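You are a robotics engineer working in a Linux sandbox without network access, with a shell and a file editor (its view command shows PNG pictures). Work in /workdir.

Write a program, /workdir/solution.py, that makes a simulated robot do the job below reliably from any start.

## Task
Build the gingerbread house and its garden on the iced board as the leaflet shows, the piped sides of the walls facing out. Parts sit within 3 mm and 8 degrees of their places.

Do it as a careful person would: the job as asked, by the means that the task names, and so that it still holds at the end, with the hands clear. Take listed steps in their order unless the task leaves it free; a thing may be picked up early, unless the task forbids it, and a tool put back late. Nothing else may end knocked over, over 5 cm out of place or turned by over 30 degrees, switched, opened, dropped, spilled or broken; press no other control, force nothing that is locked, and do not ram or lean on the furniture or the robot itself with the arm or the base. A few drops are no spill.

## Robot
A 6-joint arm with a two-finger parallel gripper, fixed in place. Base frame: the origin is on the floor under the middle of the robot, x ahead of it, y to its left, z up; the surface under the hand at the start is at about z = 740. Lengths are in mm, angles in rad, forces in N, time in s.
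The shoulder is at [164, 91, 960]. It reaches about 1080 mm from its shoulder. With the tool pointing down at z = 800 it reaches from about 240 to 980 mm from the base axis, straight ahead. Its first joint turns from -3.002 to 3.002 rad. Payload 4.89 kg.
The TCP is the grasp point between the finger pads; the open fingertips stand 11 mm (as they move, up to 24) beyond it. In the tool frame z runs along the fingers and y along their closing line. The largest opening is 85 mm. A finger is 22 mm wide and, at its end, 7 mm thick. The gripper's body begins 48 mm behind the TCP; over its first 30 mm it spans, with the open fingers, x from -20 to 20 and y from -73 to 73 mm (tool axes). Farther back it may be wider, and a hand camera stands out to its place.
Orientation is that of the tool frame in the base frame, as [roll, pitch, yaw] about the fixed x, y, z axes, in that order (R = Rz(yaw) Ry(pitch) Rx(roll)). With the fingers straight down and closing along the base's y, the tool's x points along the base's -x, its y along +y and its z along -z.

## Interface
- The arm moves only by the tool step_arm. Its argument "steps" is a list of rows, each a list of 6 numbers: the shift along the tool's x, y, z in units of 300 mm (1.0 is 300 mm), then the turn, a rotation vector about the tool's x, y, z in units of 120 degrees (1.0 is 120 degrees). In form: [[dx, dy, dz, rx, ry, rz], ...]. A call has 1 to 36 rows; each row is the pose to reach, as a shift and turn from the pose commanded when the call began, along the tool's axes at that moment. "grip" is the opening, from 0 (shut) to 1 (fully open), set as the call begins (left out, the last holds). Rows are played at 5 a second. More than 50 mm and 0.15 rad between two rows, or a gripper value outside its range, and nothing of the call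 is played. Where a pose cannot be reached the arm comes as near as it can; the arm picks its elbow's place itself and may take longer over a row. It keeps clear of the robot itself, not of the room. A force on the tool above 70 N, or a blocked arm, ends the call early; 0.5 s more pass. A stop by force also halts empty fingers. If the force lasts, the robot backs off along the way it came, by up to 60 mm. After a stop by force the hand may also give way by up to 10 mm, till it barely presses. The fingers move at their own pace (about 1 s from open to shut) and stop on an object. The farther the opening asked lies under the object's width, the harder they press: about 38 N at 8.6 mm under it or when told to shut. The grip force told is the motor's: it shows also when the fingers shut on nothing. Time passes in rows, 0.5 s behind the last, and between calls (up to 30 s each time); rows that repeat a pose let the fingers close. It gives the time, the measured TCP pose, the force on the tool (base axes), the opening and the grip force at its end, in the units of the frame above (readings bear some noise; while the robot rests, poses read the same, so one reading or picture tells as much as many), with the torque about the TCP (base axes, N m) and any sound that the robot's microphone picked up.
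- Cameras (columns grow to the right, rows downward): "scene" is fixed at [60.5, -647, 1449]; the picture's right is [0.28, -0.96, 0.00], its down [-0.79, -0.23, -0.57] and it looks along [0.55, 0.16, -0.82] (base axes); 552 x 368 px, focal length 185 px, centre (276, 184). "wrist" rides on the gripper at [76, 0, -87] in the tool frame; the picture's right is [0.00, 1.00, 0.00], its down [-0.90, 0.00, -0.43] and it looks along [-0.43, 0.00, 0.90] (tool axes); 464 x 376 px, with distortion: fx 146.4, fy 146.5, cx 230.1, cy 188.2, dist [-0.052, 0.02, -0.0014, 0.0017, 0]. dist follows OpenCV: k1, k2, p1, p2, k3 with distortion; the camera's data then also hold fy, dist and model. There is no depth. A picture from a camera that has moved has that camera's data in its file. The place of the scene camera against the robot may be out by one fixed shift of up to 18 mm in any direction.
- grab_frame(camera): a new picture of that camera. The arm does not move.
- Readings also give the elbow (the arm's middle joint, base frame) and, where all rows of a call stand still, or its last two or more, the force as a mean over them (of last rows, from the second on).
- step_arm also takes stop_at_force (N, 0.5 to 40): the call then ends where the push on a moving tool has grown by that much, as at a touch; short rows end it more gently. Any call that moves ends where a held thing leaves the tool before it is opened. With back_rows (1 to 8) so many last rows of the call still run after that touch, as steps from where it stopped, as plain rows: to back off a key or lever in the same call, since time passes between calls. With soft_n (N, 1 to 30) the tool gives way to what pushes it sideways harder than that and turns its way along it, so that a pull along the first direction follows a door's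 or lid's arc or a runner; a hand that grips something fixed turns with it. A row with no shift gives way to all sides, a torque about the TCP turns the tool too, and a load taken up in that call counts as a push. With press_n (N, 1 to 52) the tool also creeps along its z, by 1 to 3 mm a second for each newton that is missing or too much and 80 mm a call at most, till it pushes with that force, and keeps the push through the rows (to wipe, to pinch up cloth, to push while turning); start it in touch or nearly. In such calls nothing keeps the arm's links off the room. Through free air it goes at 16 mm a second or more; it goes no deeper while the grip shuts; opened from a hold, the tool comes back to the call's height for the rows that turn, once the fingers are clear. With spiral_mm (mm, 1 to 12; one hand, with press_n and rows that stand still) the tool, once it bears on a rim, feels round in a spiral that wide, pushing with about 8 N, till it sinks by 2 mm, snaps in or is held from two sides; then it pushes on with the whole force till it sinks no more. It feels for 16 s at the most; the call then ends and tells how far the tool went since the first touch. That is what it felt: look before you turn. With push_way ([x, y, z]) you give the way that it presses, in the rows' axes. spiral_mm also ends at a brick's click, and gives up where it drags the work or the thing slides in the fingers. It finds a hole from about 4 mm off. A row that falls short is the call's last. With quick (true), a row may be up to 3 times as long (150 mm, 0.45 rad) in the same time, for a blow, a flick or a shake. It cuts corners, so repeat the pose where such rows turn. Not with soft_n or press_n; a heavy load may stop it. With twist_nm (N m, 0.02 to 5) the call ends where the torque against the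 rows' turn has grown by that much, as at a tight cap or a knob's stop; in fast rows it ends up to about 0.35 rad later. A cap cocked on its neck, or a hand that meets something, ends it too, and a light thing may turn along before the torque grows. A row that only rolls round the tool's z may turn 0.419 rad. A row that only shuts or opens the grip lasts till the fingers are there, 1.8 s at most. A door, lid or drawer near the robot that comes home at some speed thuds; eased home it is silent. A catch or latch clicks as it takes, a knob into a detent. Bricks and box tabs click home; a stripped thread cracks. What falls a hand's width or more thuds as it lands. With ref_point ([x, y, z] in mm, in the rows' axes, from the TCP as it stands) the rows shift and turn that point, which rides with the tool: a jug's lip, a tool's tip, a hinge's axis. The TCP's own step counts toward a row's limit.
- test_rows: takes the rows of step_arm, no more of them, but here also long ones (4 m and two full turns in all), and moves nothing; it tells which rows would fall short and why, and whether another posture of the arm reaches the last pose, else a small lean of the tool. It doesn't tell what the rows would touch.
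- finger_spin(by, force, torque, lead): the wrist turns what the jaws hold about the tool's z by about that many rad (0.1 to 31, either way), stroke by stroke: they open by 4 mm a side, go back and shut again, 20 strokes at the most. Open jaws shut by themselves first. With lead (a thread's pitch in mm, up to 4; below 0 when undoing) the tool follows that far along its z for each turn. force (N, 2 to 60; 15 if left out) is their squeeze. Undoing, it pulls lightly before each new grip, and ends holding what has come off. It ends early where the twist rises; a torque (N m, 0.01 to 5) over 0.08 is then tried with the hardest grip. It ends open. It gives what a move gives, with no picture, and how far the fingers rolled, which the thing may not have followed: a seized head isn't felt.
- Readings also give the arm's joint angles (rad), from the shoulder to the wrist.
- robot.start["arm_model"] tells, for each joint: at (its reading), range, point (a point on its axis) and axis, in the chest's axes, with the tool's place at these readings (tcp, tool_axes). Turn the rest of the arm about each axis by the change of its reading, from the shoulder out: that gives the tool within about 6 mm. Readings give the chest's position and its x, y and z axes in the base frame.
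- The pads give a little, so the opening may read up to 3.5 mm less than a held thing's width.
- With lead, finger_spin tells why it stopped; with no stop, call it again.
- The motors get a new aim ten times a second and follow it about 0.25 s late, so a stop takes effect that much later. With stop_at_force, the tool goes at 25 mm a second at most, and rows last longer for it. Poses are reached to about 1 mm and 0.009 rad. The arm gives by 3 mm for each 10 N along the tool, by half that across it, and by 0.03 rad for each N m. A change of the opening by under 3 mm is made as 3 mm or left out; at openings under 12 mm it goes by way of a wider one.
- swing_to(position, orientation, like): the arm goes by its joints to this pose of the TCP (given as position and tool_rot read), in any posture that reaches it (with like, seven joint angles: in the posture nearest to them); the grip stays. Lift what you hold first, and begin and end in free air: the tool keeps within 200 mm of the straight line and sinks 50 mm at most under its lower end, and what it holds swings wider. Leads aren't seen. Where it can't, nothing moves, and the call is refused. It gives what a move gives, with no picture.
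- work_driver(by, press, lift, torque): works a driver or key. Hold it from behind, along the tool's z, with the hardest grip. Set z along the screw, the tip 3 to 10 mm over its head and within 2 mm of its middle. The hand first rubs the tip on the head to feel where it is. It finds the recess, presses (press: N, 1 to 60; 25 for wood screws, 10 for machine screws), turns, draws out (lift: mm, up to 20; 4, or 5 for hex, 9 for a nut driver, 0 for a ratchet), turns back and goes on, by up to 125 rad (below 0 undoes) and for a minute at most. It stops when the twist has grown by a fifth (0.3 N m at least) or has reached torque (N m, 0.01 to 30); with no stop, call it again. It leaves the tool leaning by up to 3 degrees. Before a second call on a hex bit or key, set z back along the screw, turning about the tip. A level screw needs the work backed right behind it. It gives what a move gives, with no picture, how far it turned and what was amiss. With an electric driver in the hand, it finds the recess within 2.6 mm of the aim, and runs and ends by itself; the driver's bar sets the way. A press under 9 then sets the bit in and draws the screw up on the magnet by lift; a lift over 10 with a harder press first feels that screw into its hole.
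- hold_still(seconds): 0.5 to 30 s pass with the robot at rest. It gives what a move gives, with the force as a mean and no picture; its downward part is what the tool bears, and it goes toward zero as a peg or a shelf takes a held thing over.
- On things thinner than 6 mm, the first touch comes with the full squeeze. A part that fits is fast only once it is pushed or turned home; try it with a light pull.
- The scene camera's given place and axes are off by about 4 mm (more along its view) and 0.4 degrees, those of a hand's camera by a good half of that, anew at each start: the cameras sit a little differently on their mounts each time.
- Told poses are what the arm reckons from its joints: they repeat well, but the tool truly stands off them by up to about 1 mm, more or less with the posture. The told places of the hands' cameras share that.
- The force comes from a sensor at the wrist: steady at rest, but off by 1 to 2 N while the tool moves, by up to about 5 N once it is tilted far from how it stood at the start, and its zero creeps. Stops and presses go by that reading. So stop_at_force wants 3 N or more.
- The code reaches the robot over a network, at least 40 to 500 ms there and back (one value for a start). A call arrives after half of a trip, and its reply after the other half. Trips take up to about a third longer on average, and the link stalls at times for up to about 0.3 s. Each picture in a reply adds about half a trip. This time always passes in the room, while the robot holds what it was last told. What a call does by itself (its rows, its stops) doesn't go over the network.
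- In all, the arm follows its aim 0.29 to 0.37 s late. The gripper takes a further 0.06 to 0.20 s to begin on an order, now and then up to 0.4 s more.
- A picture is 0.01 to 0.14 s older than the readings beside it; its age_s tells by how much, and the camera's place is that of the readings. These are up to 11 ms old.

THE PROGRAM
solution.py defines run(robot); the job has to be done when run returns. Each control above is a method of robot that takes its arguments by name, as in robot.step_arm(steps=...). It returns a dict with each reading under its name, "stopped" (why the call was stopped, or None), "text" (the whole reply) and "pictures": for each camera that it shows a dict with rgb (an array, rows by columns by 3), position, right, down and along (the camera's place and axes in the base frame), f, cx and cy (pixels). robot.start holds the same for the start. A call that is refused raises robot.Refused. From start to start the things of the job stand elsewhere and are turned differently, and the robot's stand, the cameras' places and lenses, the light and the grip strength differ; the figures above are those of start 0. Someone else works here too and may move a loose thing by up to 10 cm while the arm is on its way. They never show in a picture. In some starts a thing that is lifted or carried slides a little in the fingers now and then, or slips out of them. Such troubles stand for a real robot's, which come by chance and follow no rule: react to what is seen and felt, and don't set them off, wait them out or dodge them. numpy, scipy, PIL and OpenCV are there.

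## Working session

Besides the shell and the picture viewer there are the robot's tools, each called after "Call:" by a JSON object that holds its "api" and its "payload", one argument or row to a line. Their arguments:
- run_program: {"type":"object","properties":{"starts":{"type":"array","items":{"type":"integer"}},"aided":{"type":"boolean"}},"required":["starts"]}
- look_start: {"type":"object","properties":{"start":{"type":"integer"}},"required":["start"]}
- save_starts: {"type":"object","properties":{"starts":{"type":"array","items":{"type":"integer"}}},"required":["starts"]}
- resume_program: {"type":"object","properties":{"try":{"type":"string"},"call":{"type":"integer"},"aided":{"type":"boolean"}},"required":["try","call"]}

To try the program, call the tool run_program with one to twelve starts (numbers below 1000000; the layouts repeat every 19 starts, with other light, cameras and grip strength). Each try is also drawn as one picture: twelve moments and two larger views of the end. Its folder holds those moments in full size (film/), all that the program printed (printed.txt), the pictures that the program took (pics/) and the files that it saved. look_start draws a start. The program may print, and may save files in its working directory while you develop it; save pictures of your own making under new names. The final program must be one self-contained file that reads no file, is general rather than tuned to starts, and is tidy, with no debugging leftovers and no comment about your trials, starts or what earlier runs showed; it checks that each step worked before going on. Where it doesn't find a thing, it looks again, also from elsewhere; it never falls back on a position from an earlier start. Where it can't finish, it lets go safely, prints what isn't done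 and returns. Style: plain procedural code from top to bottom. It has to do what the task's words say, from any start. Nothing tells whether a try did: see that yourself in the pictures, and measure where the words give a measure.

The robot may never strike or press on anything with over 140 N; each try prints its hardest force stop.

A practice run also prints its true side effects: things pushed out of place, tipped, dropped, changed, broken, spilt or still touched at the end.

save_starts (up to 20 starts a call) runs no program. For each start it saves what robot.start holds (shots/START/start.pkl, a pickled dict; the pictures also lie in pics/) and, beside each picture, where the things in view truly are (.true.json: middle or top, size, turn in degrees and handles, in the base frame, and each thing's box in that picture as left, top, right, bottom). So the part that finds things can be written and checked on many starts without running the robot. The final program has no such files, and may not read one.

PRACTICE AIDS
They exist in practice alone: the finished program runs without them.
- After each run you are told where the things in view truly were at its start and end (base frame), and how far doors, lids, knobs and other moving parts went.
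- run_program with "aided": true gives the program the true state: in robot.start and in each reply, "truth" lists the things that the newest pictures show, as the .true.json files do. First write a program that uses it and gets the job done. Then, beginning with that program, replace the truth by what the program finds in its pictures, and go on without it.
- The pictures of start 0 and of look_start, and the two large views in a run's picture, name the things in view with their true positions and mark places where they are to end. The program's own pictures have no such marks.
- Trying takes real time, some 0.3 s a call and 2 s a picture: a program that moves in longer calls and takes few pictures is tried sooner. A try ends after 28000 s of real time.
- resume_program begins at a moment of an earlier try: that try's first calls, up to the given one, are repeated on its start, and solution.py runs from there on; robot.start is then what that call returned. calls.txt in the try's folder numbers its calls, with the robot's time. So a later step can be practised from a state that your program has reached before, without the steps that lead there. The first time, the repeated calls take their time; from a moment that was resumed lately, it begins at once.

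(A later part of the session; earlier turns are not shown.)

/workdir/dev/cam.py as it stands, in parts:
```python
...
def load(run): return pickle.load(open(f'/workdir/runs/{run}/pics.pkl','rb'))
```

```bash
cd /workdir; ls; ls dev runs; cat dev/lib0.py dev/cam.py dev/mont.py
```

```text
dev
m.png
m1.png
m2.png
pics
runs
shots
solution.py
start0
t1.py
t2.py
t3.py
t4.py
t5.py
t6.py
t7.py
t8.py
dev:
cal.py
cam.py
e1.py
e2.py
e3.py
e4.py
e5.py
e6.py
e7.py
e8.py
e9.py
lib0.py
mont.py

runs:
002_start1
003_start0
004_start0
005_start18
006_start12
006_start18
006_start8
007_start18
008_start18
009_start18
010_start18
011_start18
012_start18
import numpy as np, pickle, time
from scipy.spatial.transform import Rotation as Rot
S={}
UP=np.array([0,0,1.]);CAM=np.array([76,0,-87.]);rad=np.radians
def Rof(r): return Rot.from_euler('xyz',r['tool_rot']).as_matrix()
def sync(r):
    S['p']=np.array(r['position'],float); S['R']=Rof(r)
def hz(a): return np.array([np.cos(a),np.sin(a),0.])
def tool(z,x):
    z=np.array(z,float);z/=np.linalg.norm(z);x=np.array(x,float);x-=z*(x@z);x/=np.linalg.norm(x)
    return np.column_stack([x,np.cross(z,x),z])
def down(a): return tool([0,0,-1],hz(a))
def split(p,R):
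    ax=np.cross(-UP,R[:,2]);s=np.linalg.norm(ax);t=ax/max(s,1e-9)*np.arctan2(s,-R[2,2])
    x=Rot.from_rotvec(-t).apply(R[:,0]);az=np.arctan2(x[1],x[0])
    w=p-R[:,2]*242
    j1=np.arctan2(w[1],w[0]-60)-np.arcsin(134/np.hypot(w[0]-60,w[1]))
    return t,(az-j1)%(2*np.pi)+j1
def move(robot,p,R=None,step=45,turn=0.13,hold=0,**kw):
    p=np.array(p,float)
    if R is None: R=S['R']
    p0=S['p'];t0,a0=split(p0,S['R']);t1,a1=split(p,R)
    n=max(1,int(np.ceil(max(np.linalg.norm(p-p0)/step,(abs(a1-a0)+np.linalg.norm(t1-t0))/turn))))
    P=[(p0+(p-p0)*f,Rot.from_rotvec(t0+(t1-t0)*f).as_matrix()@down(a0+(a1-a0)*f)) for f in np.arange(1,n+1)/n]
    P+=[P[-1]]*hold
    while P:
        Q,P=P[:36],P[36:]
        rows=[np.r_[S['R'].T@(q-S['p'])/300,Rot.from_matrix(S['R'].T@M).as_rotvec()/(2*np.pi/3)].tolist() for q,M in Q]
        r=robot.step_arm(steps=rows,**kw);S['r']=r
        if r['stopped']:
            print('stopped',r['stopped'],r['position'],r['force']); sync(r); return r
        S['p'],S['R']=Q[-1]
        if np.linalg.norm(S['p']-r['position'])>4 and not kw.get('press_n'):
            print('short',S['p'].round(1),r['position']); sync(r); return r
    return r
PICS=[]
def snap(robot,cam='wrist',tag=''):
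    r=robot.grab_frame(camera=cam)
    p=dict(r['pictures'][cam]);p['tag']=tag;p['truth']=r.get('truth');p['cmd']=(S['p'],S['R']);r=S.get('r',robot.start);p['tcp']=r.get('position');p['rot']=r.get('tool_rot');p['opening']=r.get('opening');p['q']=r.get('joint angles')
    PICS.append(p); return p
def dump(): pickle.dump(PICS,open('pics.pkl','wb'))
def look(robot,target,dist,az,tilt,tag='',off=18):
    h=hz(rad(az));tilt=rad(tilt)
    cam=np.array(target)+dist*(h*np.sin(tilt)+UP*np.cos(tilt))
    t=tilt-rad(off)
    R=tool(-h*np.sin(t)-UP*np.cos(t),h)
    move(robot,cam-R@CAM,R,hold=2)
    return snap(robot,tag=tag)
import numpy as np,cv2,pickle
def Kof(p): return np.array([[p['f'],0,p['cx']],[0,p.get('fy',p['f']),p['cy']],[0,0,1.]])
def Aof(p): return np.array([p['right'],p['down'],p['along']],float)
def rays(p,uv):
    uv=np.array(uv,float).reshape(-1,1,2)
    n=cv2.undistortPointsIter(uv,Kof(p),np.array(p.get('dist',np.zeros(5)),float),None,None,(3,50,1e-9)).reshape(-1,2)
    r=np.c_[n,np.ones(len(n))]@Aof(p); return r/np.linalg.norm(r,axis=1)[:,None]
def proj(p,X):
    X=np.asarray(X,float); c=(X-p['position'])@Aof(p).T
    z=np.maximum(c[...,2],1e-3);x=c[...,0]/z;y=c[...,1]/z
    k1,k2,p1,p2,k3=p.get('dist',np.zeros(5)); r2=x*x+y*y; g=1+k1*r2+k2*r2*r2+k3*r2**3
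    return np.stack([p['f']*(x*g+2*p1*x*y+p2*(r2+2*x*x))+p['cx'],p.get('fy',p['f'])*(y*g+p1*(r2+2*y*y)+2*p2*x*y)+p['cy']],-1)
def tri(obs):
    A=np.zeros((3,3));b=np.zeros(3)
    for p,uv in obs:
        r=rays(p,uv)[0];M=np.eye(3)-np.outer(r,r);A+=M;b+=M@p['position']
    return np.linalg.solve(A,b)
def ortho(p,o,ex,ey,w,h,res,interp=cv2.INTER_CUBIC):
    u,v=np.meshgrid((np.arange(int(w/res))+.5)*res,(np.arange(int(h/res))+.5)*res)
    X=np.asarray(o)+u[...,None]*ex+v[...,None]*ey
    m=proj(p,X).astype(np.float32)
    return cv2.remap(p['rgb'],m[...,0],m[...,1],interp)
def load(run): return pickle.load(open(f'/workdir/runs/{run}/pics.pkl','rb'))
import sys,pickle,cv2,numpy as np
def mont(ims,fn,cols=2,sc=2):
    ims=[cv2.resize(i,None,fx=sc,fy=sc,interpolation=cv2.INTER_CUBIC) for i in ims]
    h=max(i.shape[0] for i in ims);w=max(i.shape[1] for i in ims)
    rows=(len(ims)+cols-1)//cols
    W=np.zeros((rows*h,cols*w,3),np.uint8)
    for k,i in enumerate(ims): W[k//cols*h:k//cols*h+i.shape[0],k%cols*w:k%cols*w+i.shape[1]]=i
    cv2.imwrite(fn,W[...,::-1])
if __name__=='__main__':
    P=pickle.load(open(sys.argv[1]+'/pics.pkl','rb'))
    idx=eval(sys.argv[2]) if len(sys.argv)>2 else range(len(P))
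    mont([P[i]['rgb'] for i in idx],'/workdir/m.png',int(sys.argv[3]) if len(sys.argv)>3 else 2,float(sys.argv[4]) if len(sys.argv)>4 else 2)
```

```bash
cd /workdir; cat dev/cal.py; cat dev/e9.py
```

```text
import sys;sys.path.insert(0,'/workdir/dev')
from cam import *
from scipy.spatial.transform import Rotation as Rot
from scipy.optimize import least_squares
from scipy.ndimage import map_coordinates,gaussian_filter1d
SL=np.array([[-38,50,7,113],[38,50,7,113],[-110,60,31,7],[110,60,31,7],[19,-14,7,25],[-75,-45,25,7],[62,-45,25,7],[112,-30,21,7],[-95,-100,81,7],[95,-100,81,7],[-26,-100,5,5],[26,-100,5,5]],float)
def corrected(p,h,dp=np.zeros(3)):
    q=dict(p);A=Aof(p);A=Rot.from_rotvec(h[3:6]/100).as_matrix()@A
    q['position']=p['position']+h[:3]@Aof(p)+dp;q['right'],q['down'],q['along']=A;return q
def b2w(b,X):
    c,s=np.cos(b[2]/100),np.sin(b[2]/100)
    return np.c_[b[0]+c*X[:,0]-s*X[:,1],b[1]+s*X[:,0]+c*X[:,1],np.full(len(X),b[3])]
def samples(SL):
    out=[]
    for k,(x,y,w,h) in enumerate(SL):
        for ax,sg in((0,1),(0,-1),(1,1),(1,-1)):
            L=(h,w)[ax];n=max(1,int(L/10))
            for f in (np.arange(n)+.5)/n-.5: out.append((k,ax,sg,f*(L-3),(L-3)/n))
    return np.array(out)
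SM=samples(SL)
def pts(SL,SM):
    k=SM[:,0].astype(int);ax=SM[:,1].astype(int);i=np.arange(len(SM))
    N=np.zeros((len(SM),2));N[i,ax]=SM[:,2];T=np.zeros((len(SM),2));T[i,1-ax]=1
    return SL[k,:2]+N*SL[k,2:]/2+T*SM[:,3:4],N,T*SM[:,4:5]/2
def find(q,g,b,SL,rng):
    X,N,T=pts(SL,SM)
    u=proj(q,b2w(b,X));t=proj(q,b2w(b,X+T))-u;n=np.c_[-t[:,1],t[:,0]];n/=np.linalg.norm(n,axis=1)[:,None]
    n*=np.sign(((proj(q,b2w(b,X+N))-u)*n).sum(1))[:,None]
    s=np.arange(-rng-2,rng+2.01,.25)
    G=u[:,None,None]+n[:,None,None]*s[None,:,None,None]+t[:,None,None]*np.linspace(-.8,.8,7)[None,None,:,None]
    v=map_coordinates(g,[G[...,1],G[...,0]],order=1,mode='nearest').mean(2)
    d=gaussian_filter1d(v,2.5,axis=1,order=1)*4
    j=d[:,8:-8].argmax(1)+8;i=np.arange(len(u));a,m,c=d[i,j-1],d[i,j],d[i,j+1]
    off=s[j]+.25*(a-c)/np.minimum(2*(a-2*m+c),-1e-9)
    ok=(m>a)&(m>c)&(m>6)&(u[:,1]<200)&(u[:,1]>4)&(u[:,0]>4)&(u[:,0]<460)
    return np.where(ok)[0],(u+n*off[:,None])[ok],n[ok],m[ok]
def bundle(P,b,SL,freeSL=False,freeP=False,h=None,freez=True):
    h=np.zeros(6) if h is None else h
    D=np.zeros((len(P),3));G=[p['rgb'].astype(float).mean(2) for p in P];SL=SL.copy();bias=0
    for rng in (3,2.5,1.5,1.5):
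        O=[find(corrected(p,h,d),g,b,SL,rng) for p,g,d in zip(P,G,D)]
        def un(x):
            return x[:6],x[6:10],x[10],(x[11:11+SL.size].reshape(-1,4) if freeSL else SL),(x[-D.size:].reshape(-1,3) if freeP else D)
        def res(x,sep=False):
            h,b,bias,S2,D2=un(x);X=b2w(b,pts(S2,SM)[0])
            r=[((proj(corrected(p,h,d),X[i])-u)*n).sum(1)+bias for p,d,(i,u,n,m) in zip(P,D2,O)]
            if sep: return r
            return np.concatenate(r+[(S2-SL).ravel()*.02,D2.ravel()*.1,[(b[3]-760)*(0.001 if freez else 100)]])
        x=np.r_[h,b,bias,SL.ravel() if freeSL else [],D.ravel() if freeP else []]
        x=least_squares(res,x,loss='soft_l1',f_scale=.15,max_nfev=15).x
        r=res(x,True);h,b,bias,SL,D=un(x)
    return h,b,bias,SL,D,r
if __name__=='__main__':
  np.set_printoptions(precision=2,suppress=True,linewidth=150)
  for run in sys.argv[1:]:
    P=load(run);t=[t for t in P[0]['truth'] if t['name']=='iced board'][0]
    b=np.array([*t['centre'][:2],np.radians(t['yaw'])*100,760])
    h,b,bias,S2,D,r=bundle(P,b,SL)
    print(run,'h',h,'b',b,np.degrees(b[2]/100),t['centre'],'bias',bias,'rms',np.array([np.median(abs(x)) for x in r]))
    h,b,bias,S2,D,r=bundle(P,b,SL,True,True,h)
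    print('h',h,'b',b,'bias',bias,'rms',np.array([np.median(abs(x)) for x in r]));print(S2.T);print(D.T)
    print('cmd err',np.array([p['position']-p['cmd'][0]-p['cmd'][1]@[76,0,-87] for p in P]).T); print(np.array([(Aof(p)@p['cmd'][1])[[0,0,2],[0,2,0]]*100 for p in P]).T)
def run(robot):
    sync(robot.start)
    b=np.array([532.3,-367.1,0.]);ba=rad(-134.73)
    B=lambda x,y,z:b+hz(ba)*x+hz(ba+np.pi/2)*y+UP*z
    ga=rad(-135);g=np.array([288,-557,0.])+hz(ga)*-.7
    G=lambda x,y,z:g+hz(ga)*x+hz(ga+np.pi/2)*y+UP*z
    R=down(ba-np.pi/2);o=B(-38,50,816);M=np.array([R[:,0],R[:,1],UP])
    def show(t,r): print(t,'cmd',(M@(S['p']-o)).round(1),'at',(M@(r['position']-o)).round(1),(M@Rot.from_matrix(Rof(r)@R.T).as_rotvec()*1000).round(0),'F',(M@r['force']).round(1),r['time_s'],r['stopped'] or '')
    move(robot,G(55,55,950),down(ga),grip=.3)
    move(robot,G(55,55,850),down(ga));move(robot,G(55,55,810),down(ga),hold=1);move(robot,S['p'],grip=0,hold=3)
    move(robot,S['p']+15*UP,step=5);move(robot,S['p']+100*UP,step=30)
    move(robot,B(-38,50,925),R,step=35)
    P=lambda x,y,z:o+M.T@[x,y,z]
    for x,y in [(0,0),(.8,0),(-.8,0),(1.5,0),(0,.8),(0,-.8),(0,1.5)]:
        show('hover',move(robot,P(x,y,13),hold=1));show('  down',move(robot,P(x,y,7),step=2,hold=2))
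    for x,y in [(1.5,1.5),(-2,1)]:
        show('hover',move(robot,P(x,y,13),hold=1));move(robot,P(x,y,9.5),hold=1)
        r=robot.step_arm(steps=[[0]*6]*5,press_n=6,spiral_mm=4);show('spiral',r);print(r['text'].split('chest axes')[1][50:]);sync(r)
    for x,y in [(1.2,1.2),(-1.2,1.2),(1.2,-1.2),(0,-1.5),(2,0)]:
        show('hover',move(robot,P(x,y,13),hold=1));show(' press',move(robot,P(x,y,7.5),hold=1))
        a=np.arange(1,35)*.8;rr=np.linspace(.8,3,34)
        rows=[[q*np.cos(k)/300,q*np.sin(k)/300,0,0,0,0] for k,q in zip(a,rr)]+[[0]*6]*2
        show(' wiggle',robot.step_arm(steps=rows))
    move(robot,P(0,0,13),hold=1);show('in',move(robot,P(0,0,2),hold=1,step=2))
    for d in (1,2,3,4,0,-2,-4,0): show('x',move(robot,P(d,0,2),hold=2))
    for d in (1,2,3,4,0,-2,-4,0): show('y',move(robot,P(0,d,2),hold=2))
    move(robot,P(0,0,0),grip=.3,hold=3);move(robot,P(0,0,80))
```

View /workdir/start0/pics/000_scene.png

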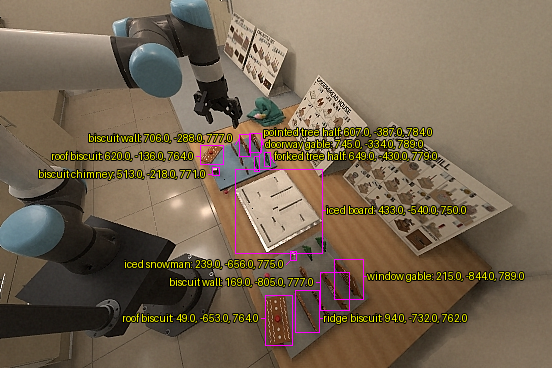

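View /workdir/start0/pics/000_wrist.png

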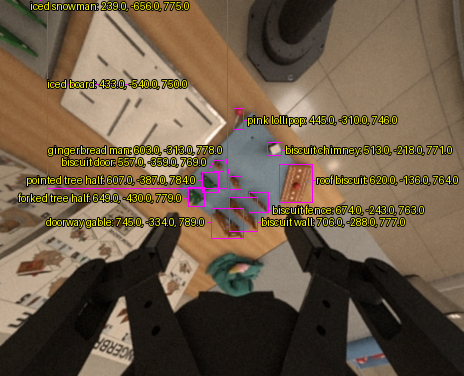

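```bash
cd /workdir; ls runs/004_start0 runs/004_start0/pics runs/007_start18/pics | head -80; python -c "
import json,glob
for s in (0,3,7,18):
    for f in sorted(glob.glob(f'shots/{s}/pics/*.true.json')):
        print(f)
        T=json.load(open(f))
        for t in (T if isinstance(T,list) else T.get('things',T)): print('  ',t)
    break
"
```

```text
runs/004_start0:
calls.txt
film
film.png
pics
pics.pkl
printed.txt
solution.py

runs/004_start0/pics:
000_scene.json
000_scene.png
000_wrist.json
000_wrist.png
005_wrist.json
005_wrist.png
007_wrist.json
007_wrist.png
009_wrist.json
009_wrist.png
012_wrist.json
012_wrist.png
014_wrist.json
014_wrist.png
016_wrist.json
016_wrist.png
019_wrist.json
019_wrist.png
021_wrist.json
021_wrist.png
023_wrist.json
023_wrist.png
026_wrist.json
026_wrist.png
028_wrist.json
028_wrist.png
030_wrist.json
030_wrist.png
033_wrist.json
033_wrist.png

runs/007_start18/pics:
000_scene.json
000_scene.png
000_wrist.json
000_wrist.png
003_wrist.json
003_wrist.png
006_wrist.json
006_wrist.png
008_wrist.json
008_wrist.png
010_wrist.json
010_wrist.png
013_wrist.json
013_wrist.png
015_wrist.json
015_wrist.png
017_wrist.json
017_wrist.png
021_wrist.json
021_wrist.png
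024_wrist.json
024_wrist.png
026_wrist.json
026_wrist.png
030_wrist.json
030_wrist.png
032_wrist.json
032_wrist.png
035_wrist.json
035_wrist.png
038_wrist.json
038_wrist.png
040_wrist.json
040_wrist.png
043_wrist.json
043_wrist.png
shots/0/pics/000_scene.true.json
   {'name': 'iced board', 'centre': [433.0, -540.0, 750.0], 'size': [320.0, 260.0, 20.0], 'yaw': -135.0, 'tilt': 0, 'foot_top_z': [740.0, 760.0], 'box': [235, 169, 322, 253]}
   {'name': 'biscuit door', 'centre': [557.0, -359.0, 769.0], 'size': [24.0, 6.0, 50.0], 'yaw': -135.0, 'tilt': 0, 'foot_top_z': [744.0, 794.0]}
   {'name': 'ridge biscuit', 'centre': [94.0, -732.0, 762.0], 'size': [116.0, 6.0, 37.0], 'yaw': -135.0, 'tilt': 0, 'foot_top_z': [744.0, 781.0], 'box': [295, 290, 319, 332]}
   {'name': 'biscuit chimney', 'centre': [513.0, -218.0, 771.0], 'size': [22.0, 20.0, 35.0], 'yaw': -63.0, 'tilt': 0, 'foot_top_z': [754.0, 789.0], 'box': [212, 167, 219, 175]}
   {'name': 'iced snowman', 'centre': [239.0, -656.0, 775.0], 'size': [29.0, 6.0, 63.0], 'yaw': -135.0, 'tilt': 0, 'foot_top_z': [744.0, 807.0], 'box': [290, 251, 296, 260]}
   {'name': 'biscuit wall', 'centre': [706.0, -288.0, 777.0], 'size': [112.0, 6.0, 66.0], 'yaw': -135.0, 'tilt': 0, 'foot_top_z': [744.0, 810.0], 'box': [239, 134, 250, 156]}
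   {'name': 'doorway gable', 'centre': [745.0, -334.0, 789.0], 'size': [132.0, 6.0, 90.0], 'yaw': -135.0, 'tilt': 0, 'foot_top_z': [744.0, 834.0], 'box': [249, 133, 261, 152]}
   {'name': 'roof biscuit', 'centre': [620.0, -136.0, 764.0], 'size': [116.0, 66.0, 21.0], 'yaw': -4.0, 'tilt': 0, 'foot_top_z': [754.0, 775.0], 'box': [200, 145, 223, 164]}
   {'name': 'forked tree half', 'centre': [649.0, -430.0, 779.0], 'size': [60.0, 6.0, 70.0], 'yaw': -135.0, 'tilt': 0, 'foot_top_z': [744.0, 814.0], 'box': [264, 152, 270, 166]}
   {'name': 'pointed tree half', 'centre': [607.0, -387.0, 784.0], 'size': [60.0, 6.0, 80.0], 'yaw': -135.0, 'tilt': 0, 'foot_top_z': [744.0, 824.0], 'box': [254, 156, 259, 171]}
   {'name': 'gingerbread man', 'centre': [603.0, -313.0, 778.0], 'size': [42.0, 6.0, 68.0], 'yaw': -135.0, 'tilt': 0, 'foot_top_z': [744.0, 811.0]}
   {'name': 'biscuit fence', 'centre': [674.0, -243.0, 763.0], 'size': [80.0, 6.0, 38.0], 'yaw': -135.0, 'tilt': 0, 'foot_top_z': [744.0, 782.0]}
   {'name': 'pink lollipop', 'centre': [445.0, -310.0, 746.0], 'size': [18.0, 18.0, 50.0], 'yaw': -118.0, 'tilt': 80, 'foot_top_z': [729.0, 763.0]}
   {'name': 'biscuit wall', 'centre': [169.0, -805.0, 777.0], 'size': [112.0, 6.0, 66.0], 'yaw': -135.0, 'tilt': 0, 'foot_top_z': [744.0, 810.0], 'box': [320, 272, 349, 310]}
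   {'name': 'window gable', 'centre': [215.0, -844.0, 789.0], 'size': [132.0, 6.0, 90.0], 'yaw': -135.0, 'tilt': 0, 'foot_top_z': [744.0, 834.0], 'box': [334, 259, 363, 299]}
   {'name': 'roof biscuit', 'centre': [49.0, -653.0, 764.0], 'size': [116.0, 66.0, 21.0], 'yaw': 24.0, 'tilt': 0, 'foot_top_z': [754.0, 775.0], 'box': [265, 295, 292, 345]}
shots/0/pics/000_wrist.true.json
   {'name': 'iced board', 'centre': [433.0, -540.0, 750.0], 'size': [320.0, 260.0, 20.0], 'yaw': -135.0, 'tilt': 0, 'foot_top_z': [740.0, 760.0], 'box': [47, -20, 227, 188]}
   {'name': 'biscuit door', 'centre': [557.0, -359.0, 769.0], 'size': [24.0, 6.0, 50.0], 'yaw': -135.0, 'tilt': 0, 'foot_top_z': [744.0, 794.0], 'box': [213, 160, 223, 171]}
   {'name': 'ridge biscuit', 'centre': [94.0, -732.0, 762.0], 'size': [116.0, 6.0, 37.0], 'yaw': -135.0, 'tilt': 0, 'foot_top_z': [744.0, 781.0]}
   {'name': 'biscuit chimney', 'centre': [513.0, -218.0, 771.0], 'size': [22.0, 20.0, 35.0], 'yaw': -63.0, 'tilt': 0, 'foot_top_z': [754.0, 789.0], 'box': [267, 142, 281, 155]}
   {'name': 'iced snowman', 'centre': [239.0, -656.0, 775.0], 'size': [29.0, 6.0, 63.0], 'yaw': -135.0, 'tilt': 0, 'foot_top_z': [744.0, 807.0], 'box': [30, -23, 50, -8]}
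   {'name': 'biscuit wall', 'centre': [706.0, -288.0, 777.0], 'size': [112.0, 6.0, 66.0], 'yaw': -135.0, 'tilt': 0, 'foot_top_z': [744.0, 810.0], 'box': [229, 197, 257, 231]}
   {'name': 'doorway gable', 'centre': [745.0, -334.0, 789.0], 'size': [132.0, 6.0, 90.0], 'yaw': -135.0, 'tilt': 0, 'foot_top_z': [744.0, 834.0], 'box': [211, 208, 243, 238]}
   {'name': 'roof biscuit', 'centre': [620.0, -136.0, 764.0], 'size': [116.0, 66.0, 21.0], 'yaw': -4.0, 'tilt': 0, 'foot_top_z': [754.0, 775.0], 'box': [279, 164, 312, 202]}
   {'name': 'forked tree half', 'centre': [649.0, -430.0, 779.0], 'size': [60.0, 6.0, 70.0], 'yaw': -135.0, 'tilt': 0, 'foot_top_z': [744.0, 814.0], 'box': [188, 187, 204, 206]}
   {'name': 'pointed tree half', 'centre': [607.0, -387.0, 784.0], 'size': [60.0, 6.0, 80.0], 'yaw': -135.0, 'tilt': 0, 'foot_top_z': [744.0, 824.0], 'box': [202, 172, 218, 192]}
   {'name': 'gingerbread man', 'centre': [603.0, -313.0, 778.0], 'size': [42.0, 6.0, 68.0], 'yaw': -135.0, 'tilt': 0, 'foot_top_z': [744.0, 811.0], 'box': [229, 176, 241, 189]}
   {'name': 'biscuit fence', 'centre': [674.0, -243.0, 763.0], 'size': [80.0, 6.0, 38.0], 'yaw': -135.0, 'tilt': 0, 'foot_top_z': [744.0, 782.0], 'box': [249, 192, 268, 212]}
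   {'name': 'pink lollipop', 'centre': [445.0, -310.0, 746.0], 'size': [18.0, 18.0, 50.0], 'yaw': -118.0, 'tilt': 80, 'foot_top_z': [729.0, 763.0], 'box': [233, 108, 243, 129]}
   {'name': 'biscuit wall', 'centre': [169.0, -805.0, 777.0], 'size': [112.0, 6.0, 66.0], 'yaw': -135.0, 'tilt': 0, 'foot_top_z': [744.0, 810.0]}
   {'name': 'window gable', 'centre': [215.0, -844.0, 789.0], 'size': [132.0, 6.0, 90.0], 'yaw': -135.0, 'tilt': 0, 'foot_top_z': [744.0, 834.0]}
   {'name': 'roof biscuit', 'centre': [49.0, -653.0, 764.0], 'size': [116.0, 66.0, 21.0], 'yaw': 24.0, 'tilt': 0, 'foot_top_z': [754.0, 775.0]}
```

```bash
cd /workdir; python dev/mont.py runs/004_start0 "range(13)" 4 1; cp m.png m1.png; python dev/mont.py runs/007_start18 "range(16)" 4 1; cp m.png m2.png; ls pics; cat runs/004_start0/solution.py | tail -22
```

```text
    r=robot.grab_frame(camera=cam)
    p=dict(r['pictures'][cam]);p['tag']=tag;p['truth']=r.get('truth');p['tcp']=r.get('position');p['rot']=r.get('tool_rot');p['opening']=r.get('opening')
    PICS.append(p); return p
def dump(): pickle.dump(PICS,open('pics.pkl','wb'))
def run(robot):
    sync(robot.start)
    TL=np.array([1068.3,-576.2,1007.2]);BL=np.array([984.2,-452.9,745.5]);TR=np.array([725,-787.8,1011.2])
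    ex=(TR-TL);ex[2]=0;ex/=np.linalg.norm(ex);ey=BL-TL;ey-=ex*(ex@ey);ey/=np.linalg.norm(ey);n=np.cross(ex,ey)
    print(ex,ey,n)
    r=move(robot,[550,-400,1060],down(np.radians(135)))
    a=np.radians(8)
    R=tool(n*np.cos(a)-ey*np.sin(a),ey)
    def go(u,v,d):
        cam=TL+ex*u+ey*v-n*d
        r=move(robot,cam-R@np.array([76,0,-87.]),R,hold=2)
        print(r['position'],S['p'].round())
    go(200,70,220)
    for v,us in [(70,[50,125,200,275,350]),(155,[350,275,200,125,50]),(245,[50,170,320])]:
        for u in us:
            go(u,v,112); snap(robot,tag=(u,v))
    go(200,100,250)
    dump()
```

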